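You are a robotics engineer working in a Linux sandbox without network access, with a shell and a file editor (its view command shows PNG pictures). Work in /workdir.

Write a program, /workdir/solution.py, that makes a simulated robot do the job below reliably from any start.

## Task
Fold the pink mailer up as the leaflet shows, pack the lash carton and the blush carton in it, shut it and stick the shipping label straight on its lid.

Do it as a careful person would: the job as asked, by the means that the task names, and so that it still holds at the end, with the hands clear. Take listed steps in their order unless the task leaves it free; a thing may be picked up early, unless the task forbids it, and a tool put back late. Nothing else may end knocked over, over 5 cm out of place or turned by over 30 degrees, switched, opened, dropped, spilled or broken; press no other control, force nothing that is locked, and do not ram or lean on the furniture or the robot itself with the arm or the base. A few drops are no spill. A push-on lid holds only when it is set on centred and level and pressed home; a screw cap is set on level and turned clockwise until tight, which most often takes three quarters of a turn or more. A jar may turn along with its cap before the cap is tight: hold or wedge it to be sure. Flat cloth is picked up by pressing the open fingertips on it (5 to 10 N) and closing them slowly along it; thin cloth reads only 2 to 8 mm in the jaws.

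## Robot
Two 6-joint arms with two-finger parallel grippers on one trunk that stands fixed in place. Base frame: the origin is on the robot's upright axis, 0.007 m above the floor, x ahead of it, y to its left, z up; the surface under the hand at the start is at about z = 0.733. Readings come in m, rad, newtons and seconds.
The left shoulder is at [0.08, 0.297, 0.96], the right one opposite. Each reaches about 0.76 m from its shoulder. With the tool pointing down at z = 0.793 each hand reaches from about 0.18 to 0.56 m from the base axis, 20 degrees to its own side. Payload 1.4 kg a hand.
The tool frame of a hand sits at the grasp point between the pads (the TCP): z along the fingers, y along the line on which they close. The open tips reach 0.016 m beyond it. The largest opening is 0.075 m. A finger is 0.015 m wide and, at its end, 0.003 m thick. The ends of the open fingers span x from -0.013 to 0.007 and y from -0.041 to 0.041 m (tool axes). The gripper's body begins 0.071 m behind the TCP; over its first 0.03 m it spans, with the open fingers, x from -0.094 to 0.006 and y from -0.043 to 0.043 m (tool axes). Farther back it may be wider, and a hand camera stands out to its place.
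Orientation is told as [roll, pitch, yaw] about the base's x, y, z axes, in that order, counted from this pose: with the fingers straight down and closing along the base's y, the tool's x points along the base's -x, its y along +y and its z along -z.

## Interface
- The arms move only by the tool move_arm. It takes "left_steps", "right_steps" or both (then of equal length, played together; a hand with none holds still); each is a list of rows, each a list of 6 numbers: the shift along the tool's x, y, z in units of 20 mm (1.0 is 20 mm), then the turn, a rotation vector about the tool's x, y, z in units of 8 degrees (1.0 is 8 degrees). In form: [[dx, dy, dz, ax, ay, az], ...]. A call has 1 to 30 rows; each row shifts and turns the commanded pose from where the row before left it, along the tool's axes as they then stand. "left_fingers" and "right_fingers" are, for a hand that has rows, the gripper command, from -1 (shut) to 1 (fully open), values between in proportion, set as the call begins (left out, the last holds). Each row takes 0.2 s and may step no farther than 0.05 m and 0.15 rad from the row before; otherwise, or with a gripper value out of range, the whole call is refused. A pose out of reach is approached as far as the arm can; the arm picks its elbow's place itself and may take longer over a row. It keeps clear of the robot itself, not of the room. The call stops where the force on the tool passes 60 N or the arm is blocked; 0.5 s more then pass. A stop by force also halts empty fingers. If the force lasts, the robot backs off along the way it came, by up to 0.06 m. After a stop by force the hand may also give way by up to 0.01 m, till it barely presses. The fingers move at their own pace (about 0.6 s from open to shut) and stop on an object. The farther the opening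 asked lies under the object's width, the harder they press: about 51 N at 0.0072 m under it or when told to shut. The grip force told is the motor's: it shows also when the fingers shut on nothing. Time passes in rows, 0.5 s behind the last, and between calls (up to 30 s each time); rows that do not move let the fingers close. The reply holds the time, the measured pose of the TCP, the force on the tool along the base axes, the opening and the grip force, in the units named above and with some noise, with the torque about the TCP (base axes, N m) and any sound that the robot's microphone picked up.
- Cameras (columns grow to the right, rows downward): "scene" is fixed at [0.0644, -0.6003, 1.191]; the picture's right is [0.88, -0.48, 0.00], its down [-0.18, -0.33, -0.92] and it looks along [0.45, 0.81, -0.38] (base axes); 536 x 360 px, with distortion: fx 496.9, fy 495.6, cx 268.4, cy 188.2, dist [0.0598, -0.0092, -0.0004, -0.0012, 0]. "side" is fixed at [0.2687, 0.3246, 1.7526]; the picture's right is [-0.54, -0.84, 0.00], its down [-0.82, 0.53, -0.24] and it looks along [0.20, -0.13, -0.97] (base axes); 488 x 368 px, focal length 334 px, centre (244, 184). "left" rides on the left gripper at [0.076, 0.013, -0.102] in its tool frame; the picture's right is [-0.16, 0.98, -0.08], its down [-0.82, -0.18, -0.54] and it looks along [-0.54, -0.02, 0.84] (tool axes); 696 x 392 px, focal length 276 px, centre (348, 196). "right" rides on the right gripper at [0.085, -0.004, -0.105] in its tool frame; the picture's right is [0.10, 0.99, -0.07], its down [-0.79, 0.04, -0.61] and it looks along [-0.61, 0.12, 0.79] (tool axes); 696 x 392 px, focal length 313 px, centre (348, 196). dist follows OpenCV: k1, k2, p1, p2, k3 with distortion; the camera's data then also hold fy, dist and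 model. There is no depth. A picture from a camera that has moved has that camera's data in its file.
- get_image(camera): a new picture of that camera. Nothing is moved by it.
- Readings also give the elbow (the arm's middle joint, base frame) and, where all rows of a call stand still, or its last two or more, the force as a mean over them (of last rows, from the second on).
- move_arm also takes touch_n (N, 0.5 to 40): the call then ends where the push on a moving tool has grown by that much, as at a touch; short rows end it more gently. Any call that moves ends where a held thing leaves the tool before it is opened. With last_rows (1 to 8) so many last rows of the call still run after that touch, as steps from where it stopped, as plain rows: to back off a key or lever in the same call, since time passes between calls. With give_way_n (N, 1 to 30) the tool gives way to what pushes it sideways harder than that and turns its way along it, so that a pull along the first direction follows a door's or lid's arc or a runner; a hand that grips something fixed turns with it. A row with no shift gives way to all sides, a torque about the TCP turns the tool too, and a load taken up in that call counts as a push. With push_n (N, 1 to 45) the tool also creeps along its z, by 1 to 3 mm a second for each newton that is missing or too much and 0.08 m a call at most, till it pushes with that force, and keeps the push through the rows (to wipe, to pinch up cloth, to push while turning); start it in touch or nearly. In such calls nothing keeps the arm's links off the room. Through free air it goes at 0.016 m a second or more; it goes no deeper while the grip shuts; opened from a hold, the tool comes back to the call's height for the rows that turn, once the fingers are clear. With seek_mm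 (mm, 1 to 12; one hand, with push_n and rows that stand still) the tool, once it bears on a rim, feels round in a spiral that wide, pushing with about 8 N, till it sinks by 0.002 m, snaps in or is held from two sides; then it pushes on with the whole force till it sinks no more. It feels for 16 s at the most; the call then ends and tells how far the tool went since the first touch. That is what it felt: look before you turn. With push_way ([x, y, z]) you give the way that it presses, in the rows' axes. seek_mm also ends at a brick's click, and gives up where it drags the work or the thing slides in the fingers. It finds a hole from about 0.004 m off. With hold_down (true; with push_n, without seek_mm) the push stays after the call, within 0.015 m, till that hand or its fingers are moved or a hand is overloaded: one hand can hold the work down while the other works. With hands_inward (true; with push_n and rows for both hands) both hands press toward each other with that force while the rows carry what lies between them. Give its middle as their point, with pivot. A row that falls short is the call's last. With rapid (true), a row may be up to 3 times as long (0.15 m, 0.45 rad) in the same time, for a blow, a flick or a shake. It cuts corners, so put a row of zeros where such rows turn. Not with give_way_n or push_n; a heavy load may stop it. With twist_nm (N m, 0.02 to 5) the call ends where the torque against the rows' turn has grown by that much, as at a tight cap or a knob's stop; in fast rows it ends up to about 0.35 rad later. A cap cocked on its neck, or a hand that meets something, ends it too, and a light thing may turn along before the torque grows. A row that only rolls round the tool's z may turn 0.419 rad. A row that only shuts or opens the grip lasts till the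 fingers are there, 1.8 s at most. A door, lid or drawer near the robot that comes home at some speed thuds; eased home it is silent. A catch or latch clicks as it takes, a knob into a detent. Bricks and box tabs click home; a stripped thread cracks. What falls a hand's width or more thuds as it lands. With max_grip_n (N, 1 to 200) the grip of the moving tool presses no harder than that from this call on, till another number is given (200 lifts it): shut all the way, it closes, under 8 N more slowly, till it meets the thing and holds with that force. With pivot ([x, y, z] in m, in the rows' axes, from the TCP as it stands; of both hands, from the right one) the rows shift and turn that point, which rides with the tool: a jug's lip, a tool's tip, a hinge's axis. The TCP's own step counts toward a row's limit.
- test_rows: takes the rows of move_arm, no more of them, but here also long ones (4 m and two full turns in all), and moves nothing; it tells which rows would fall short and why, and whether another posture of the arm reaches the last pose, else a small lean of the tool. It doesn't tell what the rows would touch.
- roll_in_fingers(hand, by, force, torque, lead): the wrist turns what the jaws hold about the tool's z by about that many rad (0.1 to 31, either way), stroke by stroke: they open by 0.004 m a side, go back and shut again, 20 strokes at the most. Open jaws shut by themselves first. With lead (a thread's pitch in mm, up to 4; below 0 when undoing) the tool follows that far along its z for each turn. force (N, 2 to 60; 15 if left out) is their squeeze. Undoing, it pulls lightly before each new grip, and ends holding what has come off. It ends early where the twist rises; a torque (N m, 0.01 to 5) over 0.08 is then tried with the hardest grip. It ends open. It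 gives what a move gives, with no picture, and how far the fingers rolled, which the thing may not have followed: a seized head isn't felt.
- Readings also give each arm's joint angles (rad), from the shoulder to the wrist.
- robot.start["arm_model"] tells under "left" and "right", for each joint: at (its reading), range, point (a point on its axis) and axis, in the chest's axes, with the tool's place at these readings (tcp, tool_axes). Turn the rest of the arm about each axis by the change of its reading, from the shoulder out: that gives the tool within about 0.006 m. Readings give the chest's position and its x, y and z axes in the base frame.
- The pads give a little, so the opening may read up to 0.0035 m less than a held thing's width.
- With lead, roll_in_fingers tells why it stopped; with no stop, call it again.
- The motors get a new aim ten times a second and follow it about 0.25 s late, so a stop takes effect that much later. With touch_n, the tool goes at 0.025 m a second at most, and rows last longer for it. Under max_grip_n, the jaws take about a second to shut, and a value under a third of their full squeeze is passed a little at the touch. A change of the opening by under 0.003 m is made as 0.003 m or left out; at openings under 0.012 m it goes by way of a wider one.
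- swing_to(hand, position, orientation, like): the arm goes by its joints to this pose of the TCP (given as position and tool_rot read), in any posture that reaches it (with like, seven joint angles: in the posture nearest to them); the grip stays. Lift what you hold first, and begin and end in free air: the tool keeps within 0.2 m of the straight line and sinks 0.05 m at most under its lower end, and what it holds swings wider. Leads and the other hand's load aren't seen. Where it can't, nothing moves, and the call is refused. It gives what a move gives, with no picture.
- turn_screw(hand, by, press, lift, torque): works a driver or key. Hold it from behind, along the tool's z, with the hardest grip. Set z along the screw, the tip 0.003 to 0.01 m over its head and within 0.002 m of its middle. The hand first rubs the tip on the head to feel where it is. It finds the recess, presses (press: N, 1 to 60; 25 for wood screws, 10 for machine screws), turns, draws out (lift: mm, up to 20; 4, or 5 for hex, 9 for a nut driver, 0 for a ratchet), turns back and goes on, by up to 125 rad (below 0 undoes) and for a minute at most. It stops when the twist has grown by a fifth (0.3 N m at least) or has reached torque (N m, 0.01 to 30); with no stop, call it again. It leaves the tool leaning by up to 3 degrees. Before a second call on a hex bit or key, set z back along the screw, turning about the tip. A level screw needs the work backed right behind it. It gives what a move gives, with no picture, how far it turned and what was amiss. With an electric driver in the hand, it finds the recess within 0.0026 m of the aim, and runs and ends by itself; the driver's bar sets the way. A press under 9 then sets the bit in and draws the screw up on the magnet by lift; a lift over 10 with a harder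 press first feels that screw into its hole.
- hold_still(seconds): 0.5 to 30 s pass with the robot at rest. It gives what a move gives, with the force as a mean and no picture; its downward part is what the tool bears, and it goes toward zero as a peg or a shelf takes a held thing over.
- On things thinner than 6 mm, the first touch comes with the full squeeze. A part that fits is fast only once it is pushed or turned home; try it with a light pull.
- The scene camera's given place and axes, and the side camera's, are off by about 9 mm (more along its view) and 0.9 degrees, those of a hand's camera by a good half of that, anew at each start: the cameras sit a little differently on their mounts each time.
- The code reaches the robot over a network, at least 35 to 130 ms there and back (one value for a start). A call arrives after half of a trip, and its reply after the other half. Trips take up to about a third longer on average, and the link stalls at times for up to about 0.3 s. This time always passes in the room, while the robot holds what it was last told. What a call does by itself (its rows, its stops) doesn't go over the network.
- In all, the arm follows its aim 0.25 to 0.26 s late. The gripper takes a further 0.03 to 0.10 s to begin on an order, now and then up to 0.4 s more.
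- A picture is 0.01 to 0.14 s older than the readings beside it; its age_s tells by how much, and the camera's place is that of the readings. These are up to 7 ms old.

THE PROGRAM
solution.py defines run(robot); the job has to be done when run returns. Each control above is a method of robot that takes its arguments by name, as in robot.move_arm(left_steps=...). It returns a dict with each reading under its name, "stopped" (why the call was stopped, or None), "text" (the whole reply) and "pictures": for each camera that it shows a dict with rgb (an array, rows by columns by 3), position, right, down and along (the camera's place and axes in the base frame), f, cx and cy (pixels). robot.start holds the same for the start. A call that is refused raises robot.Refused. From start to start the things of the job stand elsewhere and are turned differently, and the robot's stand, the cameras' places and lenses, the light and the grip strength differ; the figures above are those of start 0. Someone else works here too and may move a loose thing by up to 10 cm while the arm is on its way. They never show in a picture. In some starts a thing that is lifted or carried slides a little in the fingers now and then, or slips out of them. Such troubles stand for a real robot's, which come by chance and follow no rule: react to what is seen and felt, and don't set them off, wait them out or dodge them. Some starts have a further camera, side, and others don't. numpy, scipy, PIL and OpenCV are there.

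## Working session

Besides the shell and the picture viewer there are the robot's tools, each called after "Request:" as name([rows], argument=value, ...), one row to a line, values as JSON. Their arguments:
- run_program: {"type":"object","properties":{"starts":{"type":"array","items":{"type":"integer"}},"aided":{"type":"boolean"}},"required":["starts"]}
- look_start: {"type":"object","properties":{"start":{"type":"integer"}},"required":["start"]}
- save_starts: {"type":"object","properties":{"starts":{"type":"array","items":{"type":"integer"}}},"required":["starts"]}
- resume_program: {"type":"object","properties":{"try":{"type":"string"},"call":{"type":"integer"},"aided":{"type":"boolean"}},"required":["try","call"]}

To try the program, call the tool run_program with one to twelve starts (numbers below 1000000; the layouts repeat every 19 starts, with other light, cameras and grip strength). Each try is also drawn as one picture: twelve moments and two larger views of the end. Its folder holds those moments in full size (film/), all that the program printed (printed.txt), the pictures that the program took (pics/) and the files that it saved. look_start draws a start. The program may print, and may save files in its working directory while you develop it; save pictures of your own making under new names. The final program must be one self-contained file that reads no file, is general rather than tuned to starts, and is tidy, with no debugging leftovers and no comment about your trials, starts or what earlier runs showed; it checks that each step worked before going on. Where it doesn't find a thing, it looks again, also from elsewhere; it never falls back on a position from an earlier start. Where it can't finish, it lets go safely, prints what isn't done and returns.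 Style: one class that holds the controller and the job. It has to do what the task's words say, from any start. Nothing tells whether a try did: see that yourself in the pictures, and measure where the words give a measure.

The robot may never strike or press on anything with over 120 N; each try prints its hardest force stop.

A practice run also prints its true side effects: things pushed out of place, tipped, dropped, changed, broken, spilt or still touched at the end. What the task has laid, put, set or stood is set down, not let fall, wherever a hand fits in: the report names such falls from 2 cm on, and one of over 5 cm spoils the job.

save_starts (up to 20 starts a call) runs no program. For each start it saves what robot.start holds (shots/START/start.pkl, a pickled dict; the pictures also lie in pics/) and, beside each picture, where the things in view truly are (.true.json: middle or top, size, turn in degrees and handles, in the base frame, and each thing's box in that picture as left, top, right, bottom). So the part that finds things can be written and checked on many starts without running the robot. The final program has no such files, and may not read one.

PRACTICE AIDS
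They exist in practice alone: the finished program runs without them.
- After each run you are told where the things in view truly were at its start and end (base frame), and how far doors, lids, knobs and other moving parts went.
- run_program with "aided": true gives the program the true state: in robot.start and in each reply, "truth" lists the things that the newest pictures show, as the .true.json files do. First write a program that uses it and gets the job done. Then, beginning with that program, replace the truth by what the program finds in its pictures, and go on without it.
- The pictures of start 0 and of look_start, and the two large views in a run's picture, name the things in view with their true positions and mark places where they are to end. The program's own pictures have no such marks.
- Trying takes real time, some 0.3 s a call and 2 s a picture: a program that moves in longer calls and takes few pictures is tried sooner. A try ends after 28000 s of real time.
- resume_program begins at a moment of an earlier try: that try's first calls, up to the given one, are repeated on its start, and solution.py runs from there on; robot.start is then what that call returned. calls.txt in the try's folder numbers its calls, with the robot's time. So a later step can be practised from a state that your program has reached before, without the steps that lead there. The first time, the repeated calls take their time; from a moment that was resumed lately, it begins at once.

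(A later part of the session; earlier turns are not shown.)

```bash
cd /workdir && cat rep.py; ls -lt st | head -30
```

```text
"""my own rough physics model of arms + blank.  python3 rep.py [state-to-load] [key=value ...]"""
import sys,pickle,numpy as np,mujoco,cv2,importlib.util,traceback,json,glob,time,os
from scipy.spatial import ConvexHull
sp=importlib.util.spec_from_file_location('S',os.environ.get('SOL','/workdir/solution.py')); S=importlib.util.module_from_spec(sp); sp.loader.exec_module(S)
D=S.DEG; v=lambda a:' '.join('%.6g'%x for x in np.ravel(a))
def prism(c,z0,z1): c=np.array(c,float); return np.r_[np.c_[c,np.full(len(c),z0)],np.c_[c,np.full(len(c),z1)]]
def box(x0,x1,y0,y1,z0,z1): return prism([(x0,y0),(x1,y0),(x1,y1),(x0,y1)],z0,z1)
def rod(a,b,r,r2=None):
    a,b=np.array(a,float),np.array(b,float); R=S.aimed(b-a,(.3,.5,.8)); t=np.arange(8)*np.pi/4; c=np.c_[np.cos(t),np.sin(t)]@R[:,:2].T
    return np.r_[a+r*c,b+(r2 or r)*c]
SEC=[(16,-6,2),(-1,-14,5),(-21,-34,10.5),(-38,-58,18),(-56,-60,26)]
def finger(s): return [np.array([(x,s*y,z) for z,xb,t in SEC[i:i+2] for x in(xb,6.5) for y in(1,t)]) for i in range(4)]+[box(-95,-58,s*.5,s*12,-56,-42),np.array([(x,s*y,z) for z,xb,t in((15.5,-5.5,1.6),(-21,-20,7)) for x in(xb,6) for y in(0,t)])]
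ARM={6:[('slider',box(-94,6,-43,43,-80,-57)),('wrist',rod((-44,0,-80),(-44,0,-195),31)),('cam',box(76,108,-16,16,-131,-99)),('stalk',rod((-14,0,-108),(78,0,-113),6))],
     3:[('j5',rod((25,0,-74),(95,0,-74),33)),('j4',rod((0,-35,0),(0,35,0),31))],2:[('fore',rod((0,0,40),(225,0,60),42,33))],1:[('upper',rod((0,0,0),(0,0,264),35))]}
def parts(name):
    c=S.PANELS[name][3]
    if name=='floor':
        P=[box(-89,89,-56.5,56.5,0,2.7)]
        for s in(-1,1): P+=[box(s*94,s*98.2,-56.5,56.5,0,2.7)]
        return P
    P=[prism(c,0,2.7)]
    if 'inner' in name: s=np.sign(c[0][0]); P+=[box(s*229,s*232.6,y*19,y*39,0,2.7) for y in(-1,1)]
    return P
def layout(n):
    T={}
    for f in glob.glob(f'/workdir/shots/{n}/pics/*.true.json'):
        d=json.load(open(f))
        for t in (d if isinstance(d,list) else d['things']): T[t['name']]=t
    l=T['shipping label']; y=(l['yaw']+90)*D
    T['label feeder']=dict(centre=np.array(l['centre'])+[.04*np.cos(y),.04*np.sin(y),-.0375],size=[.12,.118,.075],yaw=l['yaw'])
    return T
def draw(polys,eye,at,size=(520,400),f=700):
    """polys: (vertices, colour, simplices)"""
    R=S.aimed(np.array(at,float)-eye,np.cross(np.array(at,float)-eye,(1e-3,0,1))); W,H=size; im=np.full((H,W,3),225,np.uint8); Z=np.zeros((H,W),np.float32); I=np.zeros((H,W),np.int16)
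    for k,(V,col) in enumerate(polys):
        L=(V-eye)@R; hull=ConvexHull(L)
        if L[:,2].min()<20: continue
        P=L[:,:2]/L[:,2:]*f+[W/2,H/2]
        for tri,e in zip(hull.simplices,hull.equations):
            if e[3]<=1e-6: continue
            p=P[tri]; x0,y0=np.maximum(p.min(0).astype(int)-1,0); x1,y1=np.minimum(p.max(0).astype(int)+2,[W,H])
            if x1<=x0 or y1<=y0: continue
            m=np.zeros((y1-y0,x1-x0),np.uint8); cv2.fillConvexPoly(m,np.int32((p-[x0,y0])*16),1,shift=4)
            yy,xx=np.ogrid[y0:y1,x0:x1]; z=np.minimum(-(e[0]*(xx-W/2)/f+e[1]*(yy-H/2)/f+e[2])/e[3],1/L[tri,2].min()); m=(m>0)&(z>Z[y0:y1,x0:x1])
            Z[y0:y1,x0:x1][m]=z[m]; I[y0:y1,x0:x1][m]=k+1; im[y0:y1,x0:x1][m]=np.array(col)*(.65+.35*(e[:3]@[-.4,-.6,-.69]))
    e=(I!=np.roll(I,1,0))|(I!=np.roll(I,1,1)); im[e]=im[e]*.55
    return im
def colour(n): return (200,130,90) if n.startswith('L.') else (90,170,110) if n.startswith('R.') else (120,120,120) if 'feeder' in n else (40,140,250) if 'carton' in n else (120,200,250) if 'ear' in n or 'wing' in n else (190,160,250)
VIEWS=dict(f=(0,-650,420),l=(-700,-60,260),r=(700,-60,260),b=(60,750,300),t=(0,-30,850),bl=(-450,450,450),fl=(-420,-480,400),F=(0,-750,60),L=(-750,0,60),R=(750,0,60),B=(0,750,60))
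def views(polys,B,which,zoom=1,at=(0,20,60)): return np.hstack([draw(polys,S.carry(B,VIEWS[w]),S.carry(B,at),(440,360),750*zoom) for w in which.split()])
class Rep:
    class Refused(Exception): pass
    def __init__(s,n=9,mu=.9,muf=.5,jf=1.5,mut=.32,muc=.45,crease=.65,seed=0,err=0.,x=None,y=None,yaw=None,**k):
        s.soft=k.get("soft",.1); T=s.T=layout(int(n)); m=T['pink mailer']; s.z=z=m['foot_top_z'][0]; meshes=[]; s.verts=[]; s.rng=np.random.default_rng(int(seed))
        if x is not None: m['centre']=[x/1e3,y/1e3,0]; m['yaw']=yaw
        if k.get('clear'):
            for i,nm in enumerate(('lash carton','blush carton','label feeder')[:4-int(k['clear'])]): T[nm]['centre']=[*[(.38,.54),(.5,.54),(1.2,0)][i],T[nm]['centre'][2]]; i<2 and T[nm].update(yaw=0)
        def g(name,V,cls,extra=''):
            meshes.append(f'<mesh name="m{len(meshes)}" vertex="{v(np.array(V)/1e3)}"/>'); s.verts.append((f'{name}#{len(meshes)}',np.array(V,float)))
            if name[1]=='.': extra='contype="2" conaffinity="5"' if name[0]=='L' else 'contype="4" conaffinity="3"'
            return f'<geom name="{name}#{len(meshes)}" type="mesh" mesh="m{len(meshes)-1}" class="{cls}" {extra}/>'
        def panel(name,origin):
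            par,way,cr,c=S.PANELS[name]; h=np.array([way[0]*cr,way[1]*cr,1.35]) if par else np.zeros(3)
            head=f'<body name="{name}" pos="{v((h-origin)/1e3)}"><joint name="{name}" axis="{way[1]} {-way[0]} 0" range="-0.9 {2.95 if 'wing' in name or name=='tuck' else 2.65 if name in ('front',) or 'ear' in name else 2.443}" damping="0.004" armature="2e-5" frictionloss="0.004" solreflimit="0.004 1"/>' if par else f'<body name="floor" pos="{v(m["centre"][:2])} {z}" euler="0 0 {m["yaw"]*D}"><freejoint/>'
            return head+''.join(g(name,P-h,'card') for P in parts(name))+''.join(panel(k,h) for k in S.PANELS if S.PANELS[k][0]==name)+'</body>'
        W=panel('floor',0); act=''; eq=''
        for h,sg in S.SIDE.items():
            H=h[0].upper()+'.'; p=np.array([60,300*sg,960.])
            for i in range(6):
                W+=f'<body pos="{v(p/1e3)}" gravcomp="1"><inertial pos="{v(S.LINKS[i]/2e3)}" mass="{[.2,1.4,1,.45,.4,.7][i]}" diaginertia=".001 .001 .001"/><joint name="{h}{i}" axis="{v(np.eye(3)[S.AXES[i]])}" armature="{[.03,.002][i>2]}" damping="{[6,6,5,1.5,.7,.5][i]}" frictionloss="{jf*[.35,.35,.35,.08,.04,.04][i]}"/>'+''.join(g(H+a,V,'arm') for a,V in ARM.get(i,[])); p=S.LINKS[i]
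                act+=f'<position joint="{h}{i}" kp="{S.STIFFNESS[i]/1e3/(1+S.GIVE[i])}"/>'
            W+=f'<body name="{h}" pos="{v(p/1e3)}" xyaxes="-1 0 0 0 1 0">'+''.join(g(H+a,V,'arm') for a,V in ARM[6])
            for q in(-1,1):
                W+=f'<body name="{h}f{q}" gravcomp="1"><inertial pos="0 0 -.03" mass=".07" diaginertia="3e-5 3e-5 3e-5"/><joint name="{h}f{q}" type="slide" axis="0 {q} 0" range="0 .0375" damping="300" armature="1" solreflimit="0.004 1"/>'+''.join(g(H+['tip','fing','fin','fin','fin','pad'][i],V,['arm','pad'][i==5]) for i,V in enumerate(finger(q)))+'</body>'
                act+=f'<position joint="{h}f{q}" kp="14000" forcerange="-51 51"/>'
            eq+=f'<equality><joint joint1="{h}f1" joint2="{h}f-1" solref="0.004 1"/></equality><contact><exclude body1="{h}f1" body2="{h}f-1"/></contact>'
            W+='</body>'*7; eq+='<equality>'+''.join(f'<weld name="{h}>{k}" body1="{h}" body2="{k}" active="false" solref="0.004 1" solimp="0.995 0.999 0.001" torquescale="0.05"/>' for k in S.PANELS)+'</equality>'
        for nm in('lash carton','blush carton','label feeder'):
            t=T[nm]; a=np.array(t['size'])*500
            W+=f'<body name="{nm}" pos="{v(t["centre"])}" euler="0 0 {t["yaw"]*D}">'+('<freejoint/>' if 'carton' in nm else '')+g(nm,box(-a[0],a[0],-a[1],a[1],-a[2],a[2]),'card','density="400"')+'</body>'
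        X=f'''<mujoco><compiler angle="radian"/><option timestep="0.002" integrator="implicitfast" cone="elliptic" impratio="10" iterations="60" tolerance="1e-9"><flag multiccd="enable"/></option><default><geom solref="0.004 1" solimp="0.98 0.998 0.0005"/>
        <default class="card"><geom density="170" friction="{muc}"/></default><default class="arm"><geom mass="0" friction="{muf}" priority="2"/></default><default class="pad"><geom mass="0" friction="{mu} 0.03 0.01" condim="4" priority="3"/></default></default>
        <asset>{"".join(meshes)}</asset><worldbody><geom name="table#" type="plane" size="2 2 1" pos="0 0 {z}" friction="{mut}" priority="1"/>{W}</worldbody><actuator>{act}</actuator>{eq}</mujoco>'''
        s.m=m=mujoco.MjModel.from_xml_string(X); s.d=d=mujoco.MjData(m); s.names=[k for k in S.PANELS if k!='floor']
        s.j=np.array([m.joint(k).id for k in s.names]); s.q=m.jnt_qposadr[s.j]; s.peak=np.full(len(s.j),13*D); s.relax=np.zeros(len(s.j)); s.rest=np.zeros(len(s.j))
        s.My=crease*np.array([{'front':190,'back':190,'lid':174,'tuck':170,'ear':58,'outer':114,'top':107,'inner':107,'wing':80}[k.split()[-1]] for k in s.names])*.00172
        s.aim={h:S.pose((300,200*sg,z*1e3+200),S.DOWN) for h,sg in S.SIDE.items()}; s.grip={h:75. for h in S.SIDE}; s.cmd={}
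        s.qa={h:m.joint(h+'0').qposadr[0] for h in S.SIDE}; s.touch={}; s.film=[]
        for i,h in enumerate(S.SIDE):
            s.cmd[h]=S.arm_joints(h,s.aim[h])[0]; d.qpos[s.qa[h]:][:8]=d.ctrl[8*i:8*i+8]=np.r_[s.cmd[h],.0375,.0375]
        s.gn=[m.geom(i).name.split('#')[0] for i in range(m.ngeom)]; s.play(.2); s.start=s.reply(); s.start['time']=0
        s.start['pictures']=pickle.load(open(f'/workdir/shots/{int(n)}/start.pkl','rb'))['pictures']
    KEYS=('peak','relax','rest','aim','grip','cmd','neg'); neg=0
    def state(s): return pickle.dumps((s.d.qpos,s.d.ctrl,s.d.time,s.m.actuator_forcerange,s.m.eq_data,s.d.eq_active,[getattr(s,k) for k in s.KEYS]))
    def load(s,b):
        s.d.qpos[:],s.d.ctrl[:],s.d.time,s.m.actuator_forcerange[:],s.m.eq_data[:],s.d.eq_active[:],r=pickle.loads(b); s.__dict__.update(zip(s.KEYS,r)); s.play(.02)
    def play(s,t,to=None):
        m,d=s.m,s.d; n=int(round(t/.02)); a=dict(s.cmd); f=np.zeros(6)
        for k in range(n):
            for i,h in enumerate(S.SIDE):
                if to and h in to: s.cmd[h]=a[h]+(to[h]-a[h])*(k+1)/n
                d.ctrl[8*i:8*i+6]+=(s.cmd[h]-d.ctrl[8*i:8*i+6])*.2; d.ctrl[8*i+6:8*i+8]+=np.clip((s.grip[h] if s.grip[h]>.01 else -5)/2e3-d.ctrl[8*i+6],-.00125,.00125)
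            q=d.qpos[s.q]; s.peak=np.maximum(s.peak,q); s.relax+=(q>s.peak-.1)*(q>1)*(1-s.relax)*.02/4
            s.neg=np.maximum(np.minimum(s.neg,(q+13*D)*.6),np.minimum(0,(q-16*D)*.6)); pk=np.maximum(s.peak,13*D-s.neg/.6); s.rest=(s.peak-13*D)*(.47+.09*s.relax)+s.neg; m.dof_frictionloss[m.jnt_dofadr[s.j]]=.13*s.My; m.dof_solimp[m.jnt_dofadr[s.j],:2]=.999; m.dof_solref[m.jnt_dofadr[s.j],0]=.004; m.qpos_spring[s.q]=s.rest; m.jnt_stiffness[s.j]=s.My*(.92-s.soft*(1-np.exp(-(pk-13*D)/.5)))/(pk-(pk-13*D)*.5)
            for h in S.SIDE:
                a1,a2=s.names.index(h+' top'),s.names.index(h+' inner'); H=h[0].upper()
                if q[a1]+q[a2]>165*D and min(q[:2])>78*D and 5+max([0]+[v for k_,v in s.touch.items() if k_.startswith((H+'.fin',H+'.tip',H+'.sli')) and k_.endswith((h+' inner',h+' top'))])>13: s.relax[a1]=s.relax[a2]=9
            lk=s.relax>2; m.qpos_spring[s.q[lk]]=90*D; m.jnt_stiffness[s.j[lk]]=3; s.relax[lk]=9; m.jnt_stiffness[s.j[:2][lk[:2]]]=10
            mujoco.mj_step(m,d,10)
            if k%5==4 or k==0:
                pads={}
                for i in range(d.ncon):
                    a1,b1=sorted(s.gn[x] for x in d.contact.geom[i])
                    if a1[1]=='.':
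                        mujoco.mj_contactForce(m,d,i,f); key=a1+'>'+b1; h='left' if a1[0]=='L' else 'right'
                        if a1[2:]=='pad' and b1 in S.PANELS and f[0]>1: pads.setdefault((h,b1),set()).add(max(d.contact.geom[i]))
                        if not(b1 in S.PANELS and d.eq_active[m.equality(f'{h}>{b1}').id]): s.touch[key]=max(s.touch.get(key,0),f[0])
                for h in S.SIDE:
                    for p in S.PANELS:
                        e=m.equality(f'{h}>{p}').id
                        if s.grip[h]>.01: d.eq_active[e]=0
                        elif len(pads.get((h,p),()))==2 and not d.eq_active[e] and d.actuator_force[8*(h=='right')+6]<-24 and d.qpos[s.qa[h]+6]<.0016:
                            G=S.invert(s.frame(h))@s.frame(p); m.eq_data[e,:10]=np.r_[0,0,0,G[:3,3]/1e3,np.roll(S.Rotation.from_matrix(G[:3,:3]).as_quat(),1)]; d.eq_active[e]=1
    def frame(s,name): b=s.d.body(name); return S.pose(b.xpos*1e3,b.xmat.reshape(3,3))
    def reply(s,text=''):
        d=s.d; r=dict(stopped=None,text=text,time=round(d.time,1),pictures={})
        for i,h in enumerate(S.SIDE):
            q=d.qpos[s.qa[h]:][:8].copy(); q[:6]+=(d.ctrl[8*i:8*i+6]-q[:6])*S.GIVE/(1+S.GIVE); F=S.arm_frames(h,q[:6]); r[h+'_position']=F[6][:3,3]/1e3; r[h+'_tool_rot']=S.Rotation.from_matrix(F[6][:3,:3]@S.DOWN).as_euler('xyz')
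            J=np.c_[S.joint_torques(F,F[6][:3,3],np.eye(3))/1e3,[f[:3,a] for f,a in zip(F,S.AXES)]]; w=-np.linalg.lstsq(J,d.actuator_force[8*i:8*i+6],rcond=1e-2)[0]
            r[h+'_wrist_force']=w[:3]; r[h+'_torque']=w[3:]; r[h+'_gripper_width']=max(0,q[6]+q[7]); r[h+'_finger_force']=-d.actuator_force[8*i+6]
        def thing(n,F,p=(0,0,0)): return dict(name=n,centre=S.carry(F,p)/1e3,yaw=S.yaw_of(F)/D,tilt=round(np.arccos(min(1,F[2,2]))/D),size=s.T[n]['size'])
        r['truth']=[thing('pink mailer',s.frame('floor'),(0,0,1.35))]+[thing(n,s.frame(n)) for n in('lash carton','blush carton','label feeder')]+[s.T['shipping label']]+[dict(name=S.TRUE_NAME[k],now=a/D) for k,a in zip(s.names,d.qpos[s.q])]
        return r
    def move_arm(s,max_grip_n=None,**k):
        hs=[h for h in S.SIDE if h+'_steps' in k]
        for h in hs:
            if h+'_fingers' in k: s.grip[h]=(k[h+'_fingers']+1)*37.5
            if max_grip_n: i=8*(h=='right')+6; s.m.actuator_forcerange[i:i+2,0]=-min(25,max_grip_n); s.m.dof_damping[s.m.jnt_dofadr[s.m.actuator_trnid[i:i+2,0]]]=min(300,20*max_grip_n)
        for rows in zip(*[k[h+'_steps'] for h in hs]):
            for h,row in zip(hs,rows): s.aim[h]=s.aim[h]@S.nudge(np.array(row)*([20]*3+[8*D]*3))
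            to={h:S.arm_joints(h,s.aim[h])[0] for h in hs}
            for h in hs:
                if S.body_gap(S.arm_frames(h,to[h]))<0: s.touch[h+' GUARD']=99
            for h in hs:
                t=s.T['shipping label']; g=S.block_gap(S.arm_balls(S.arm_frames(h,s.d.qpos[s.qa[h]:][:6])),S.level_pose(*np.array(t['centre'])*1e3,t['yaw']*D)@S.pose((0,28,-37)),(61,71,38))
                if h=='right': B=S.arm_balls(S.arm_frames(h,s.d.qpos[s.qa[h]:][:6])); F=s.frame('floor'); B[:,:3]=S.carry(S.invert(S.level_pose(*F[:2,3],s.z*1e3,S.yaw_of(F))),B[:,:3]); S.LOWB+=list(B[B[:,2]-B[:,3]<90])
                if g<15: s.touch['FEED']=max(s.touch.get('FEED',0),15-g)
            g=S.ball_gap(*[S.arm_balls(S.arm_frames(h,to.get(h,s.cmd[h]))) for h in S.SIDE])
            if g<12: s.touch['GHOST']=max(s.touch.get('GHOST',0),12-g)
            s.play(.2,to)
        s.play(.5); return s.reply(s.sound())
    def sound(s):
        a=dict(zip(s.names,s.d.qpos[s.q]/D)); now={h for h in S.SIDE if a[h+' top']>79 and a[h+' top']+a[h+' inner']>176}; new=now-getattr(s,'home',now); s.home=now
        return 'heard: click, click' if new else ''
    def hold_still(s,seconds): s.play(seconds); return s.reply()
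    def get_image(s,camera): return dict(text="",truth=s.reply()["truth"],pictures={camera:s.start['pictures'][camera]})
    def snap(s,which='bl',zoom=1,at=(0,20,60),tag=''):
        P=[(S.carry(s.frame(int(s.m.geom(n).bodyid[0])),V),colour(n)) for n,V in s.verts if 'upper' not in n]; F=s.frame('floor')
        for w in which.split():
            im=views(P,S.level_pose(*F[:3,3],S.yaw_of(F)),w,zoom,at); cv2.putText(im,f'{s.d.time:.0f}s {w} {tag}',(4,16),0,.5,(0,0,0)); s.film.append(im)
def sheet(F,name,cols=3):
    F=F+[F[0]*0]*(-len(F)%cols if len(F)>cols else 0); cv2.imwrite(name,np.vstack([np.hstack(F[i:i+cols]) for i in range(0,len(F),cols)]))
def trial(tag=None,**o):
    rep=Rep(**o); R=S.Rec(rep); j=S.MailerJob(R); R.job=j; R.rep=rep; R.opt=S.OPT=o
    if tag: b,d=pickle.load(open(f'/workdir/st/{tag}.pkl','rb')); rep.load(b); j.__dict__.update(d); R.upd(rep.reply())
    else: j.box=S.true_box(R.T); j.table=j.box[2,3]; j.gauge=np.eye(4); tag='cal'
    if o.get('err'):
        for h in S.SIDE: j.errors[h][9:12]=rep.rng.normal(0,o['err'],3)
    try: S.experiment(j,tag)
    except Exception: print(' <'.join(f'{f.name}:{f.lineno}' for f in traceback.extract_tb(sys.exc_info()[2])[:0:-1]),repr(sys.exc_info()[1]))
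    return rep,j
if __name__=='__main__':
    o={a.split('=')[0]:float(a.split('=')[1]) for a in sys.argv[1:] if '=' in a}; t=time.time()
    rep,j=trial(*[a for a in sys.argv[1:] if '=' not in a],**o); print('took %.0f s'%(time.time()-t))
    if rep.film: sheet(rep.film,'/workdir/v/rep.png')
total 26688
-rw-r--r-- 1 agent agent    12619 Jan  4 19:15 crease.pkl
-rw-r--r-- 1 agent agent    12564 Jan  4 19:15 poseR.pkl
-rw-r--r-- 1 agent agent    12581 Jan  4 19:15 back.pkl
-rw-r--r-- 1 agent agent    12581 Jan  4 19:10 front.pkl
-rw-r--r-- 1 agent agent    12639 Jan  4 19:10 ajar.pkl
-rw-r--r-- 1 agent agent    12581 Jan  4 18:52 tray.pkl
-rw-r--r-- 1 agent agent    12656 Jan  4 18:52 lside.pkl
-rw-r--r-- 1 agent agent    12679 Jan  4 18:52 llift.pkl
-rw-r--r-- 1 agent agent    12659 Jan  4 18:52 lears.pkl
-rw-r--r-- 1 agent agent    12604 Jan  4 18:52 swap.pkl
-rw-r--r-- 1 agent agent    12679 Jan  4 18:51 rside.pkl
-rw-r--r-- 1 agent agent    12656 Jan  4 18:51 rlift.pkl
-rw-r--r-- 1 agent agent    12639 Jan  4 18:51 rears.pkl
-rw-r--r-- 1 agent agent    12433 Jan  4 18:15 label.pkl
-rw-r--r-- 1 agent agent    12433 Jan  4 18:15 shut.pkl
-rw-r--r-- 1 agent agent    12450 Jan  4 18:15 tuck.pkl
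-rw-r--r-- 1 agent agent    12525 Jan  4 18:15 wing2.pkl
-rw-r--r-- 1 agent agent    12450 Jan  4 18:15 wing1.pkl
-rw-r--r-- 1 agent agent    12471 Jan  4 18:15 blush.pkl
-rw-r--r-- 1 agent agent    12471 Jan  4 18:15 lash.pkl
-rw-r--r-- 1 agent agent    12433 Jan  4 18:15 lean.pkl
-rw-r--r-- 1 agent agent    12416 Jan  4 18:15 ridges.pkl
-rw-r--r-- 1 agent agent    12416 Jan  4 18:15 placed.pkl
-rw-r--r-- 1 agent agent    12471 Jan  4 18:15 room.pkl
-rw-r--r-- 1 agent agent    71924 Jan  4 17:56 sol.py
-rw-r--r-- 1 agent agent 26727447 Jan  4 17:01 sweep.pk
-rw-r--r-- 1 agent agent    10967 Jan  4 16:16 lwing.pkl
-rw-r--r-- 1 agent agent    10889 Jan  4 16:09 rwing.pkl
-rw-r--r-- 1 agent agent    10944 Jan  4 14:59 rseat.pkl
```

```bash
cd /workdir && time ./m.sh front n=9 k=6 | ./f.sh
```

```text
[1 83.1] by l[-4 -6 -2] w72.0 box[-1 10 5] -2 tilt5 bw=17 fw=39 BENT{'l': 3} | 
[2 84.4] in l[-8 -3 -2] w72.0 box[ 3 11 5] -4 tilt5 bw=19 fw=39 BENT{'l': 2} | 
[3 86.1] swung l[ 0 -7 -10] w27.1 r[0 7 7] w2.4 box[ 5 10 18] -4 tilt5 bw=37 fw=50 llw=7 | 
[4 87.2] swung l[-5 0 -9] w9.2 r[-4 5 8] w2.5 box[ 0 2 40] -4 tilt22 bw=35 fw=70 llw=12 | 
[5 88.3] swung l[-6 0 -7] w9.1 r[-6 -5 0] w2.4 box[ -6 -19 48] -0 tilt37 bw=37 fw=90 llw=7 l=3 | L.fin>left_wing:2
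[6 89.4] swung l[-4 -4 -5] w9.1 r[ -6 -10 -2] w2.5 box[ -7 -31 51] 1 tilt45 bw=43 fw=101 llw=5 l=4 | L.fin>left_wing:2 
[7 90.3] lid l[-4 -3 -5] w2.7 r[ -4 -10 -4] w2.5 box[ -5 -33 50] 1 tilt47 bw=41 fw=104 llw=10 | 
[8 92.2] over l[-3 -4 -9] w2.7 r[-8 -5 -3] w2.4 box[ -7 -23 26] 0 tilt17 bw=136 fw=48 llw=10 | 
[9 97.2] held l[-1 -3 -6] w2.6 r[-6 -4 -1] w2.4 box[ -4 -21 30] -0 tilt16 bw=136 fw=50 llw=10 | 
[10 99.1] back l[2 4 5] w2.6 r[-1 4 5] w2.5 box[-0 6 3] -0 tilt2 bw=78 fw=61 llw=10 l=6 | 
[14 101.9] deep l[-8 0 2] w30.0 box[ 1 1 -0] -0 bw=75 fw=66 llw=3 | L.fin>tuck:2 
[15 102.8] grip l[-8 3 2] w2.6 box[ 1 1 -0] -0 bw=77 fw=66 l=4 tf=-3 | L.fin>tuck:3 
[18 109.3] hold l[ 0 -9 -2] w2.6 box[ 9 -29 -0] -1 bw=69 fw=54 l=14 BENT{'l': 4} | L.fin>tuck:1 
[21 111.6] by r[ 3 -3 -1] w0.0 box[-0 0 3] -0 tilt3 bw=62 fw=54 l=26 | 
[22 113.9] 10 r[ -6 -36 -8] w0.0 box[-1 1 0] -0 bw=59 fw=106 l=26 | R.fing>front:2
[23 114.8] 18 r[ -2 -39 -18] w0.0 box[-1 4 0] -1 bw=68 fw=108 l=17 | R.fing>front:5 R.fin>front:6
[24 115.7] 26 r[ 5 -36 -26] w0.0 box[-1 13 0] -1 bw=113 fw=109 l=-34 | R.fin>front:9 
[25 121.7] held r[ 5 -35 -26] w0.0 box[-1 16 0] -3 bw=129 fw=109 lbe=5 l=-52 | R.fin>front:4
[26 124.2] off r[ 2 -2 -4] w0.0 box[ 1 33 -0] -2 bw=130 fw=63 lbe=4 l=-51 | R.fin>front:5 R.fing>front:2
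[30 129.2] at r[ 0 -4 0] w0.0 bw=130 fw=63 lbe=4 l=-51 | FEED:19
[31 133.5] 90 r[13 24 14] w0.0 box[-8 4 -0] 1 bw=129 fw=60 lbe=4 l=-50 rlw=-24 | R.fing>right_back_ear:7 R.fing>right_wing:11 R.fin>right_wing:13 R.slider>tuck:8
[32 135.2] 140 r[35 20 13] w0.0 box[-16 10 0] 3 bw=129 fw=58 lbe=5 l=-50 rbe=4 rlw=-29 | R.slider>tuck:8 R.fing>right_wing:4 R.fing>right_back_ear:5
[33 138.3] off r[-3 -3 0] w0.0 box[-13 15 1] 1 bw=132 fw=58 lbe=5 l=-51 rlw=-13 | R.slider>tuck:6 R.fing>right_wing:3 R.fing>right_back_ear:6 
RETRY
[37 142.1] at r[ 0 -5 -1] w0.0 box[1 1 1] -0 bw=132 fw=58 lbe=5 l=-51 rlw=-13 | FEED:8
[38 146.4] 90 r[26 28 16] w0.0 box[-5 4 0] 1 bw=132 fw=57 lbe=4 l=-51 rlw=-24 | R.fing>right_back_ear:7 R.fing>right_wing:7 R.slider>right_wing:8 R.slider>lid:11
[39 148.1] 140 r[40 25 12] w0.0 box[-15 16 1] 4 bw=133 fw=57 lbe=5 l=-52 rlw=-25 | R.slider>lid:15 R.fing>right_wing:1
[40 151.2] off r[-3 -3 0] w0.0 box[-4 16 1] 0 tilt1 bw=133 fw=56 lbe=4 l=-49 rlw=-20 | R.slider>lid:12 R.fing>right_wing:1 R.slider>tuck:4
RETRY
[44 154.8] at r[ 0 -5 -1] w0.0 box[1 0 1] -0 tilt1 bw=133 fw=56 lbe=5 l=-49 rlw=-20 | FEED:6
[45 159.1] 90 r[31 31 19] w0.0 box[-6 0 0] 2 bw=134 fw=56 lbe=4 l=-51 rlw=-42 | R.fing>right_back_ear:6 R.fing>right_wing:5 R.slider>right_wing:12
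[46 160.8] 140 r[44 25 16] w0.0 box[-20 14 1] 4 tilt1 bw=135 fw=56 lbe=3 l=-52 rlw=-40 | R.slider>right_wing:16 R.cam>front:5
[47 163.9] off r[-3 -2 0] w0.0 box[-3 11 2] 0 tilt1 bw=134 fw=55 lbe=4 l=-48 rlw=-24 | R.cam>front:1 R.slider>right_wing:14 R.slider>lid:7 
RETRY
until:1566 <<lambda>:1569 <<lambda>:1581 <experiment:1615 RuntimeError('step failed')
took 12 s
real	0m13.044s
user	0m12.619s
sys	0m0.167s
```

```bash
cd /workdir && grep -E "hold|deep|grip| by | 10 r| 18 r| 26 r|held" runs/088_start19/out.txt | tail -12 | ./f.sh; python3 - <<'E'
import re
s=open('src/e_fold.py').read()
s=s.replace('''self.move(**{hand: [(point[0], point[1] / 8)] * 3 + [point]}); status(self, "hold", hand)''','''status(self, "air", hand); self.move(**{hand: [(point[0], point[1] / 8)] * 3}); status(self, "light", hand)
        self.move(**{hand: [point]}); status(self, "hold", hand)''')
open('src/e_fold.py','w').write(s)
E
./m.sh back n=9 k=1 | ./f.sh
```

```text
[120 134.8] deep l[-88 88 130] w14.1 r[ 50 -64 23] w2.2 box[-1 -6 8] 1 tilt6 bw=63 fw=91 llw=5 l=5
[121 135.9] grip l[-85 85 121] w2.2 r[ 51 -64 22] w2.2 box[-0 -3 2] -0 tilt1 bw=71 fw=81 l=9
[133 154.2] hold l[-84 66 126] w2.6 box[ 3 -0 2] 1 tilt1 bw=84 lbe=9 BENT{'l': 6}
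[139 156.9] by r[ 45 -104 44] w0.0 box[ 1 -0 2] -1 tilt1 bw=84 fw=68 lbe=9
[140 159.3] 10 r[ 50 -21 37] w0.0 box[2 6 1] 2 bw=89 fw=137 lbe=9 llw=-3 l=-4
[141 160.3] 18 r[ 48 -21 35] w0.0 box[2 7 0] 2 bw=91 fw=141 lbe=9 llw=-3 l=-7 rfe=-7
[142 161.3] 26 r[ 46 -21 34] w0.0 box[2 7 0] 2 bw=93 fw=145 lbe=9 llw=-3 l=-9 rfe=-15
[143 167.9] held r[ 46 -14 23] w0.0 box[2 7 0] 2 bw=94 fw=162 lbe=9 llw=-3 l=-10 rfe=-74
[168 205.5] hold l[-81 57 123] w2.2 box[ 9 -5 2] 1 tilt1 bw=86 fw=93 lbe=9 rbe=71 rfe=8
[171 212.0] hold l[-89 62 124] w2.6 box[0 4 0] 1 bw=89 lbe=9 rbe=71 rfe=9 riw=5 row=3 rwt=5
[201 238.0] hold r[96 0 10] w2.2 box[-4 4 0] -10 bw=90 fw=82 rbe=80 rfe=9 rwt=35
[224 269.4] hold r[105 13 9] w2.2 box[7 3 0] -1 bw=90 fw=83 low=4 lwt=3 rbe=81 rfe=9 rwt=35
[1 102.0] deep l[-8 0 2] w30.0 box[ 1 1 -0] -0 bw=75 fw=66 llw=3 | L.fin>tuck:10
[2 102.9] grip l[-8 3 2] w2.6 box[ 1 1 -0] -0 bw=77 fw=66 l=4 tf=-3 | L.fin>tuck:3 
[4 107.7] air l[-2 2 -5] w2.6 box[ 8 15 24] 1 tilt16 bw=68 fw=56 BENT{'l': 4} | L.fin>tuck:1 
[5 109.0] light l[ -1 -15 0] w2.6 box[ 9 -29 0] -0 bw=77 fw=54 l=4 | 
[6 109.9] hold l[-1 -9 -2] w2.6 box[ 9 -29 -0] -0 bw=70 fw=54 l=13 | 
took 1 s
```

```bash
cd /workdir && sed -i 's/status(self, "light", hand)/status(self, "light", hand); contacts(self); moments(self); snap(self,"L t")/; s/status(self, "air", hand);/status(self, "air", hand); snap(self,"L");/' src/e_fold.py && ./m.sh back n=9 k=1 | tail -9
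```

```text
[4 107.7] air l[-2 2 -5] F[-0 8 1] w2.6 box[ 8 15 24] 1 tilt16 bw=68 fw=56 lbe=13 lfe=19 BENT{'l': 4} | L.fin>tuck:1 R.pad>front:1
[5 109.0] light l[ -1 -15 0] F[-1 5 4] w2.6 box[ 9 -29 0] -0 bw=77 fw=54 lbe=13 lfe=19 l=4 | 
       floor/table[-80.  28.  -0.][ 0.  -0.3  0.8] floor/table[-89.  28.  -0.][ 0.1 -0.3  1.5] left outer/table[-89.  30.  -0.][ 0.1 -0.2  1. ] L.pad/lid[-71.  53. 143.][ -0.  -17.5   2.6] L.pad/lid[-78.  58. 159.][-0.   7.2 -1. ] L.pad/lid[-78.  54. 136.][-0.1  7.2 -1. ] L.pad/left wing[-101.   55.  157.][ 0.1 -4.2  0.6] L.pad/left wing[-79.  52. 135.][ 0.1 -4.   0.6] L.pad/left wing[-80.  58. 16
{'front': (np.float64(-0.02), 54, 104), 'back': (np.float64(-0.02), 77, 136), 'lid': (np.float64(-0.06), 4, 13), 'left wing': (np.float64(-0.0), 1, 15)}
left [  1.6  43.  -19.2 -14.7 -44.5 -91.6] [ 2.  4.  7. -6.  2. -2.] [ 0.2  0.3 -0.3  0.8  0.3 -0.3]
right [ 24.3  12.6  18.5 -46.5  13.2   3.2] [-1.  2. -1.  0.  0. -0.] [ 0.2  0.2  0.2 -0.2  0.1 -0.1]
[6 109.9] hold l[-1 -9 -2] F[ 0 2 13] w2.6 box[ 9 -29 -0] -0 bw=70 fw=54 lbe=13 lfe=19 l=13 | 
[8 109.9] seen box[ 9 -29 -0] -0 bw=70 fw=54 lbe=13 lfe=19 l=13 | 
took 1 s
```

View /workdir/v/rep.png

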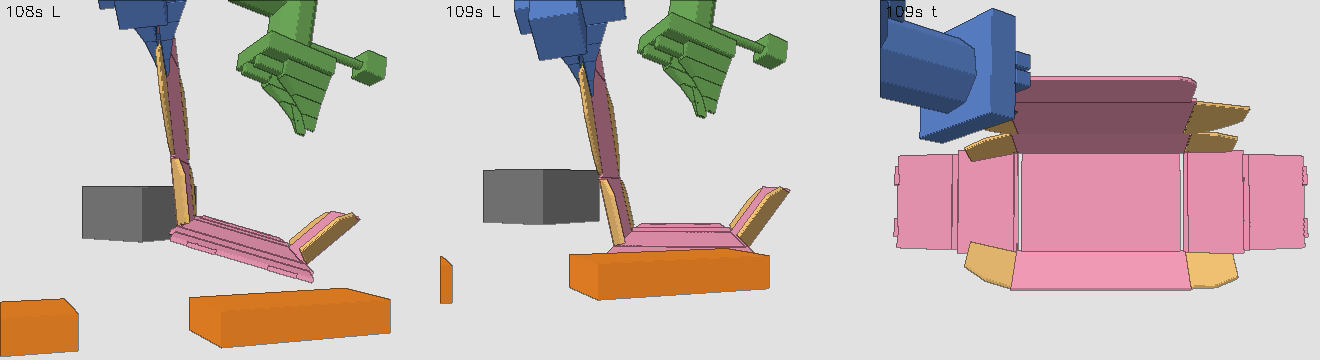

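```bash
cd /workdir && sed -i 's/damping="{\[6,6,5,1.5,.7,.5\]\[i\]}"/damping="{[5.5,5.5,5,1.5,1.3,1.0][i]}"/' rep.py && python3 - <<'E'
s=open('src/e_fold.py').read()
a=s.index('    def bear_down'); b=s.index('    def fold_ear')
s=s[:a]+'''    def bear_down(self, hand, point):
        """Sets the mailer down lightly, so that it comes to rest unstrained, and then presses it on the table."""
        self.move(speed=70, **{hand: [(point[0], point[1] / 12)] * 3 + [point]}); status(self, "hold", hand)

    def carry_box(self, hand, target, hold):
        """Carries the mailer to a pose and presses it down there; hold gives the path point for that."""
        up, self.box = self.shifted(hand, (0, 0, 45)), target
        self.move(**{hand: [up, (pose((0, 0, 45)) @ hold()[0], SLACK)]}); status(self, "air", hand)
        self.bear_down(hand, hold())

    def hold_lid(self, wall=87):
        """Has the left hand, which pinches the lid's corner, press the mailer down with its back wall at an angle."""
        self.move(speed=70, left=[self.on_lid_corner("left", wall, 0, 12.5, O('hp', 0.5))]); status(self, "lid held", "left")

'''+s[b:]
open('src/e_fold.py','w').write(s)
s=open('dev/e10.py').read()
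s=s.replace("j.carry_box('left',j.places['right']),j.bear_down('left',j.on_lid_corner('left',84,2,12.5)))","j.carry_box('left',j.places['right'],lambda:j.on_lid_corner('left',80,6,12.5)),relocate(j),j.hold_lid())")
s=s.replace("j.carry_box('right',j.places['left']); j.bear_down('right',j.near('right',(-95,2,10),(0,0.7,-1),push=(0,0,-12.5),at=(O('hx',-55),2,10)))","j.carry_box('right',j.places['left'],lambda:j.near('right',(-95,2,10),(0,0.7,-1),push=(0,0,-12.5),at=(O('hx',-55),2,10)))")
s=s.replace("j.bear_down('left',j.on_lid_corner('left',86,3,12.5,1.5))","j.hold_lid()")
open('dev/e10.py','w').write(s)
E
./m.sh front n=9 k=6 | ./f.sh | tail -n +11
```

```text
[14 101.9] deep l[-8 0 2] w30.0 box[ 1 1 -0] -0 bw=75 fw=66 llw=3 | L.fin>tuck:2
[15 102.8] grip l[-8 3 2] w2.6 box[ 1 1 -0] -0 bw=77 fw=66 l=4 | L.fin>tuck:3 
[17 107.6] air l[-1 2 -4] w2.6 box[ 6 9 19] -1 tilt18 bw=68 fw=56 | L.fin>tuck:1 
[18 109.7] hold l[-1 -2 1] w2.6 box[ 8 -9 -0] -1 bw=75 fw=55 l=10 | L.fin>tuck:1
[21 110.6] lid held l[-10 8 1] w2.6 bw=78 fw=55 l=10 | L.fin>tuck:2
[24 112.9] by r[ 3 -3 -2] w0.0 bw=78 fw=55 l=10 | L.fin>tuck:2
[25 115.2] 10 r[ -9 -30 0] w0.0 box[0 0 1] -0 tilt1 bw=93 fw=113 low=-3 l=-7 | 
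[26 116.1] 18 r[ 8 -25 -29] w0.0 box[ 8 24 0] -4 bw=136 fw=108 lbe=3 l=-52 | R.fin>front:6
[27 117.0] 26 r[ 8 -27 -26] w0.0 box[ 8 24 0] -4 bw=136 fw=108 lbe=3 l=-52 | R.fin>front:3 
[28 123.0] held r[ 8 -26 -26] w0.0 box[ 8 24 0] -4 bw=136 fw=108 lbe=3 l=-52 | R.fin>front:3
[29 125.5] off r[ 2 -2 -4] w0.0 box[ 9 26 -0] -3 bw=135 fw=65 lbe=3 l=-51 | R.fin>front:3 R.fing>front:2
[33 130.5] at r[ 0 -5 0] w0.0 bw=134 fw=65 lbe=3 l=-51 | FEED:29
[34 134.8] 90 r[16 22 16] w0.0 box[-13 -3 0] 3 bw=133 fw=61 lbe=4 l=-52 rlw=-24 | R.fing>right_wing:6 R.fin>right_wing:8 R.fing>right_back_ear:6 R.slider>right_wing:8 R.slider>lid:10
[35 136.5] 140 r[31 19 13] w0.0 box[-23 8 1] 6 bw=133 fw=60 lbe=4 l=-52 rlw=-25 | R.slider>lid:12 R.slider>right_wing:4 R.fing>right_wing:1
[36 139.6] off r[-2 -2 0] w0.0 box[-16 8 2] 2 tilt1 bw=135 fw=59 lbe=3 l=-51 rlw=-20 | R.slider>lid:11 R.slider>right_wing:4 R.fing>right_wing:0 
RETRY
[40 143.4] at r[-1 -3 0] w0.0 box[1 0 2] -0 tilt1 bw=135 fw=59 lbe=3 l=-51 rlw=-19 | FEED:9
[41 147.7] 90 r[34 31 18] w0.0 box[-6 -2 1] 2 bw=134 fw=58 lbe=4 l=-52 rlw=-52 | R.fing>right_back_ear:6 R.fing>right_wing:5 R.slider>right_wing:14
[42 149.4] 140 r[56 23 17] w0.0 box[-22 11 3] 3 tilt2 bw=136 fw=54 lbe=3 l=-52 rlw=-52 | R.slider>right_wing:19 R.cam>right_front_ear:2 R.cam>front:10
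[43 152.5] off r[-2 -2 -1] w0.0 box[-2 4 2] 0 tilt1 bw=135 fw=54 lbe=3 l=-50 rlw=-28 | R.cam>front:5 R.slider>right_wing:14 R.slider>lid:7
RETRY
[47 156.1] at r[ 0 -5 0] w0.0 box[1 0 2] -0 tilt1 bw=135 fw=54 lbe=3 l=-49 rlw=-28 | FEED:11
[48 160.4] 90 r[35 31 19] w0.0 box[-6 -3 1] 2 bw=135 fw=54 lbe=3 l=-52 rlw=-52 | R.fing>right_back_ear:5 R.fing>right_wing:5 R.slider>right_wing:14
[49 162.1] 140 r[56 22 17] w0.0 box[-22 10 3] 3 tilt2 bw=137 fw=52 lbe=3 l=-52 rlw=-52 | R.slider>right_wing:16 R.cam>right_front_ear:3 R.cam>front:6
[50 165.2] off r[-2 -2 -1] w0.0 box[-2 3 2] 0 tilt1 bw=135 fw=53 lbe=3 l=-49 rlw=-28 | R.cam>front:5 R.slider>right_wing:14 R.cam>right_front_ear:0 R.slider>lid:5
RETRY
until:1571 <<lambda>:1574 <<lambda>:1586 <experiment:1620 RuntimeError('step failed')
took 12 s
```

```bash
cd /workdir && for r in 088_start19 088_start107 089_start21; do echo $r; grep -E "seen| 10 r| 18 r| 26 r|held r|off r|==" runs/$r/out.txt | sed -E 's/ F\[[^]]*\]//g' | tr -s ' ' | grep -A14 "ajar" | cut -c1-150; done
```

```text
088_start19
== state 98 ajar
== state 110 front
[123 141.1] off r[201 -71 145] w20.2 box[ 1 -3 2] -0 tilt1 bw=103 fw=69 lbe=23 lfe=16 low=-4 lwt=3 l=9
[131 150.4] seen box[11 4 6] 1 tilt4 bw=78 lbe=9
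== state 131 back
[138 154.2] seen box[ 3 -0 2] 1 tilt1 bw=84 lbe=9 lfe=16
== state 138 poseR
[140 159.3] 10 r[ 50 -21 37] w0.0 box[2 6 1] 2 bw=89 fw=137 lbe=9 llw=-3 l=-4
[141 160.3] 18 r[ 48 -21 35] w0.0 box[2 7 0] 2 bw=91 fw=141 lbe=9 llw=-3 l=-7 rfe=-7
[142 161.3] 26 r[ 46 -21 34] w0.0 box[2 7 0] 2 bw=93 fw=145 lbe=9 llw=-3 l=-9 rfe=-15
[143 167.9] held r[ 46 -14 23] w0.0 box[2 7 0] 2 bw=94 fw=162 lbe=9 llw=-3 l=-10 rfe=-74
[144 170.4] off r[ 48 -78 44] w0.0 box[2 7 0] 2 bw=88 fw=93 lbe=9 llw=-4 rfe=-36
[150 171.6] seen box[2 7 0] 2 bw=88 fw=93 lbe=9 llw=-4 rfe=-36
== state 150 crease
[154 185.4] off r[128 32 45] w0.0 box[-4 -8 0] -4 bw=84 lbe=9 rbe=90 rfe=-36
088_start107
== state 88 ajar
== state 100 front
[113 141.2] off r[200 -70 147] w20.1 box[ 3 -2 0] 0 bw=95 fw=68 lbe=26 lfe=18 l=17
[121 150.7] seen box[ 10 -16 2] -0 tilt1 bw=64 lbe=22 l=16
== state 121 back
[128 154.3] seen box[ 5 -16 0] 1 bw=57 lbe=22 l=30
== state 128 poseR
[130 159.8] 10 r[ 55 -40 27] w0.0 box[ 3 13 2] 4 tilt1 bw=52 fw=106 lbe=22 llw=-4 l=36
[131 160.8] 18 r[ 62 -34 13] w0.0 box[ 4 19 2] 6 tilt1 bw=53 fw=109 lbe=22 llw=-6 l=36
[132 161.8] 26 r[ 66 -36 6] w0.0 box[ 5 20 2] 6 tilt1 bw=53 fw=110 lbe=22 llw=-7 l=36
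[133 168.4] held r[ 65 -36 6] w0.0 box[ 5 20 2] 6 tilt1 bw=54 fw=110 lbe=22 llw=-6 l=36
[134 171.1] off r[ 46 -80 45] w0.0 box[ 1 10 4] 4 tilt4 bw=53 fw=68 lbe=22 lfe=18 llw=-4 l=40
[140 172.3] seen box[0 9 4] 3 tilt4 bw=53 fw=68 lbe=22 llw=-3 l=40
== state 140 crease
[144 186.5] off r[127 29 42] w0.0 box[ -4 -28 10] -1 tilt10 bw=47 lbe=22 l=49 rbe=78
089_start21
== state 99 ajar
== state 111 front
[124 144.2] off r[202 -69 149] w20.1 box[ 2 -0 0] -1 bw=98 fw=66 lbe=22 lfe=16 l=14
[132 153.5] seen box[ 13 -10 0] -1 bw=71 lbe=17 l=12
== state 132 back
[139 157.2] seen box[ 7 -10 0] -1 bw=67 lbe=17 lfe=16 l=21
== state 139 poseR
[141 162.3] 10 r[ 52 -32 46] w0.0 box[1 5 4] -2 tilt2 bw=62 fw=123 lbe=17 l=28
[142 163.3] 18 r[ 50 -22 36] w0.0 box[1 5 0] -2 bw=66 fw=141 lbe=17 l=22 rfe=-7
[143 164.3] 26 r[ 49 -19 34] w0.0 box[1 5 0] -2 bw=66 fw=147 lbe=17 l=22 rfe=-20
[144 170.8] held r[ 49 -13 23] w0.0 box[1 5 0] -2 bw=66 fw=162 lbe=17 l=22 rfe=-77
[145 173.4] off r[ 46 -77 44] w0.0 box[1 5 0] -2 bw=63 fw=95 lbe=17 l=25 rfe=-42
[151 174.6] seen box[1 5 0] -2 bw=63 fw=95 lbe=17 l=25 rfe=-42
== state 151 crease
[155 188.5] off r[128 33 46] w0.0 box[ -7 -11 0] -6 bw=61 lbe=17 llw=4 l=28 rbe=84 rfe=-42
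```

```bash
cd /workdir && python3 - <<'E'
s=open('src/e_fold.py').read()
a=s.index('        bend((66, 25, -5, 100, 1, 0.5)'); b=s.index('    def on_lid_corner')
s=s[:a]+'''        bend((66, 25, -5, 100, 1, 0.5), (62, 12, 0, 80, 0, 0))
        self.box = target
        bend((62, 12, 0, 80, 0, 0), (62, 12, 0, 80, 0, 0), (62, 0, 0, 80, 0, 0)); status(self, "back", "left", "right")
        self.move(fingers={"left": 30}, left=[lid(82, depth=depth - out, dip=30, rake=11) for out in (0, 0, 15)], right=[wall(66, (0, 0, -5))])

    def take_lid(self):
        """Takes the upright lid's corner with the left hand, which then holds the mailer by it."""
        point = lambda back: self.on_lid_corner("left", self.angles["back"], self.angles["lid"], back=back)
        self.move(fingers={"left": 30}, speed=100, left=[point(35), point(0)]); status(self, "deep", "left")
        self.grip("left"); status(self, "grip", "left")

    def bend_front_wall(self):
        """Bends the front wall past upright with the right hand, which has it, and leaves the mailer to the left."""
        wall = lambda angle, press=0, back=0: self.on_front_wall("right", angle, (0, 0, -press), back, at=(-30, O('ay', .9) * (angle - 70) - 56, 0))
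        self.move(right=[wall(90, 5)] + [wall(O('fw', 126), 5)] * 4); status(self, "bent", "right"); snap(self, "r t")
        self.move(right=[wall(70, 9)])
        self.hold_lid()
        self.move(right=[wall(68)])
        self.move(fingers={"right": 20}, right=[wall(68, 0, back) for back in (0, 0, 60)]); status(self, "free", "left")

'''+s[b:]
s=s.replace("def raise_back_wall(self):","def raise_back_wall(self, target):")
s=s.replace('''        self.move(speed=70, left=[self.on_lid_corner("left", wall, 0, 12.5, O('hp', 0.5))]); status(self, "lid held", "left")''','''        self.move(speed=70, left=[self.on_lid_corner("left", wall, 2, press, O('hp', 1)) for press in (5, 5, 5, 12.5)]); status(self, "lid held", "left")''')
s=s.replace("push * slant(min(90, 190 - 1.1 * angle), 90))","push * slant(np.interp(angle, (75, 110, 150), (85, 50, 22)), 90))")
s=s.replace("[point(75, 1), point(90, 2, 0), point(110, 4, 0), point(130, 6, 0), point(142, 10, 0)]","[point(75, 0.5), point(90, 1.5, 0), point(110, 3.5, 0), point(130, 5, 0), point(142, 10, 0)]")
open('src/e_fold.py','w').write(s)
s=open('src/b_core.py').read()
s=s.replace("if self.load[hand][0, 2] < -12:","if self.load[hand][0, 2] < -12 and self.goal[hand][0][2, 3] < self.table + 60:")
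open('src/b_core.py','w').write(s)
s=open('dev/e10.py').read()
a=s.index("    yield 'back'"); b=s.index("    yield 'crease'")
s=s[:a]+'''    yield 'back',lambda:j.raise_back_wall(j.places['right'])
    yield 'poseR',lambda:(j.take_lid(),j.bend_front_wall())
'''+s[b:]
open('dev/e10.py','w').write(s)
E
./m.sh front n=9 k=6 | ./f.sh | tail -n +10
```

```text
[11 100.6] back l[-1 -1 3] w2.7 r[-4 -4 3] w2.4 box[-5 -3 2] 1 tilt1 bw=77 fw=62 llw=11 l=4 | 
[15 103.4] deep l[-3 0 -1] w30.0 bw=74 fw=66 llw=3 BENT{'l': 7} | 
[16 104.3] grip l[-3 -2 -1] w2.8 bw=76 fw=66 l=4 BENT{'l': 2} | L.fin>tuck:1 
[17 107.4] bent r[-17 8 7] w2.6 box[-21 9 4] 5 tilt2 bw=48 fw=111 low=-3 l=35 BENT{'r': 5} | L.fin>tuck:12 R.j5>tuck:15
[19 111.2] lid held l[-3 4 -2] w2.8 box[ 0 -6 -0] -0 bw=78 fw=72 l=11 | L.fin>tuck:11 R.j5>tuck:14 
[21 113.4] free l[-3 8 -4] w2.8 box[-1 -7 -0] -1 bw=73 fw=63 l=17 | 
[24 115.1] by r[ 4 -2 -3] w0.0 bw=73 fw=62 l=17 | 
[25 117.4] 10 r[ -1 -35 -18] w0.0 box[-0 4 0] 0 bw=73 fw=107 l=18 | R.fing>front:4
[26 118.3] 18 r[ 7 -32 -29] w0.0 box[-0 14 0] 1 bw=76 fw=109 l=15 | R.fing>front:3 R.fin>front:6 
[27 119.2] 26 r[ 7 -34 -26] w0.0 box[-0 14 0] 1 bw=76 fw=109 l=15 | R.fin>front:5
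[28 125.2] held r[ 7 -33 -26] w0.0 box[-0 14 -0] 1 bw=76 fw=110 l=15 | R.fin>front:5
[29 127.7] off r[ 2 -2 -4] w0.0 box[-1 13 -0] 0 bw=75 fw=64 l=17 | R.fin>front:3 R.fing>front:1
[33 132.5] at r[-1 -3 0] w0.0 bw=75 fw=63 l=17 | FEED:1
[34 136.8] 90 r[-24 5 13] w0.0 box[-1 -5 -0] -0 bw=74 fw=63 l=18 rbe=10 | 
[35 138.5] 140 r[-7 11 12] w0.0 box[-1 -6 -0] -0 bw=74 fw=63 l=18 rbe=10 | 
[36 141.6] off r[-2 -2 0] w0.0 box[-1 -6 -0] -0 bw=74 fw=63 l=18 rbe=10 | 
RETRY
[40 145.4] at r[ 1 -5 -3] w0.0 bw=74 fw=62 l=18 rbe=10 | FEED:11
[41 149.7] 90 r[-24 5 13] w0.0 box[-0 -1 -0] -0 bw=73 fw=62 l=18 rbe=20 | 
[42 151.4] 140 r[-7 11 12] w0.0 box[-0 -1 -0] -0 bw=73 fw=62 l=18 rbe=20 | 
[43 154.5] off r[-2 -2 -1] w0.0 box[ 0 -1 -0] -0 bw=73 fw=61 l=19 rbe=20 | 
RETRY
[47 158.5] at r[ 1 -5 -4] w0.0 bw=73 fw=61 l=19 rbe=20 | FEED:11
[48 162.6] 90 r[-24 5 13] w0.0 box[ 0 -1 -0] -0 bw=73 fw=61 l=19 rbe=22 | R.fing>right_back_ear:1 
[49 164.3] 140 r[-7 11 12] w0.0 box[ 0 -1 -0] -0 bw=72 fw=60 l=19 rbe=22 | 
[50 167.4] off r[-2 -2 -1] w0.0 box[ 0 -1 -0] 0 bw=72 fw=60 l=19 rbe=22 | 
RETRY
until:1582 <<lambda>:1585 <<lambda>:1597 <experiment:1631 RuntimeError('step failed')
took 8 s
```

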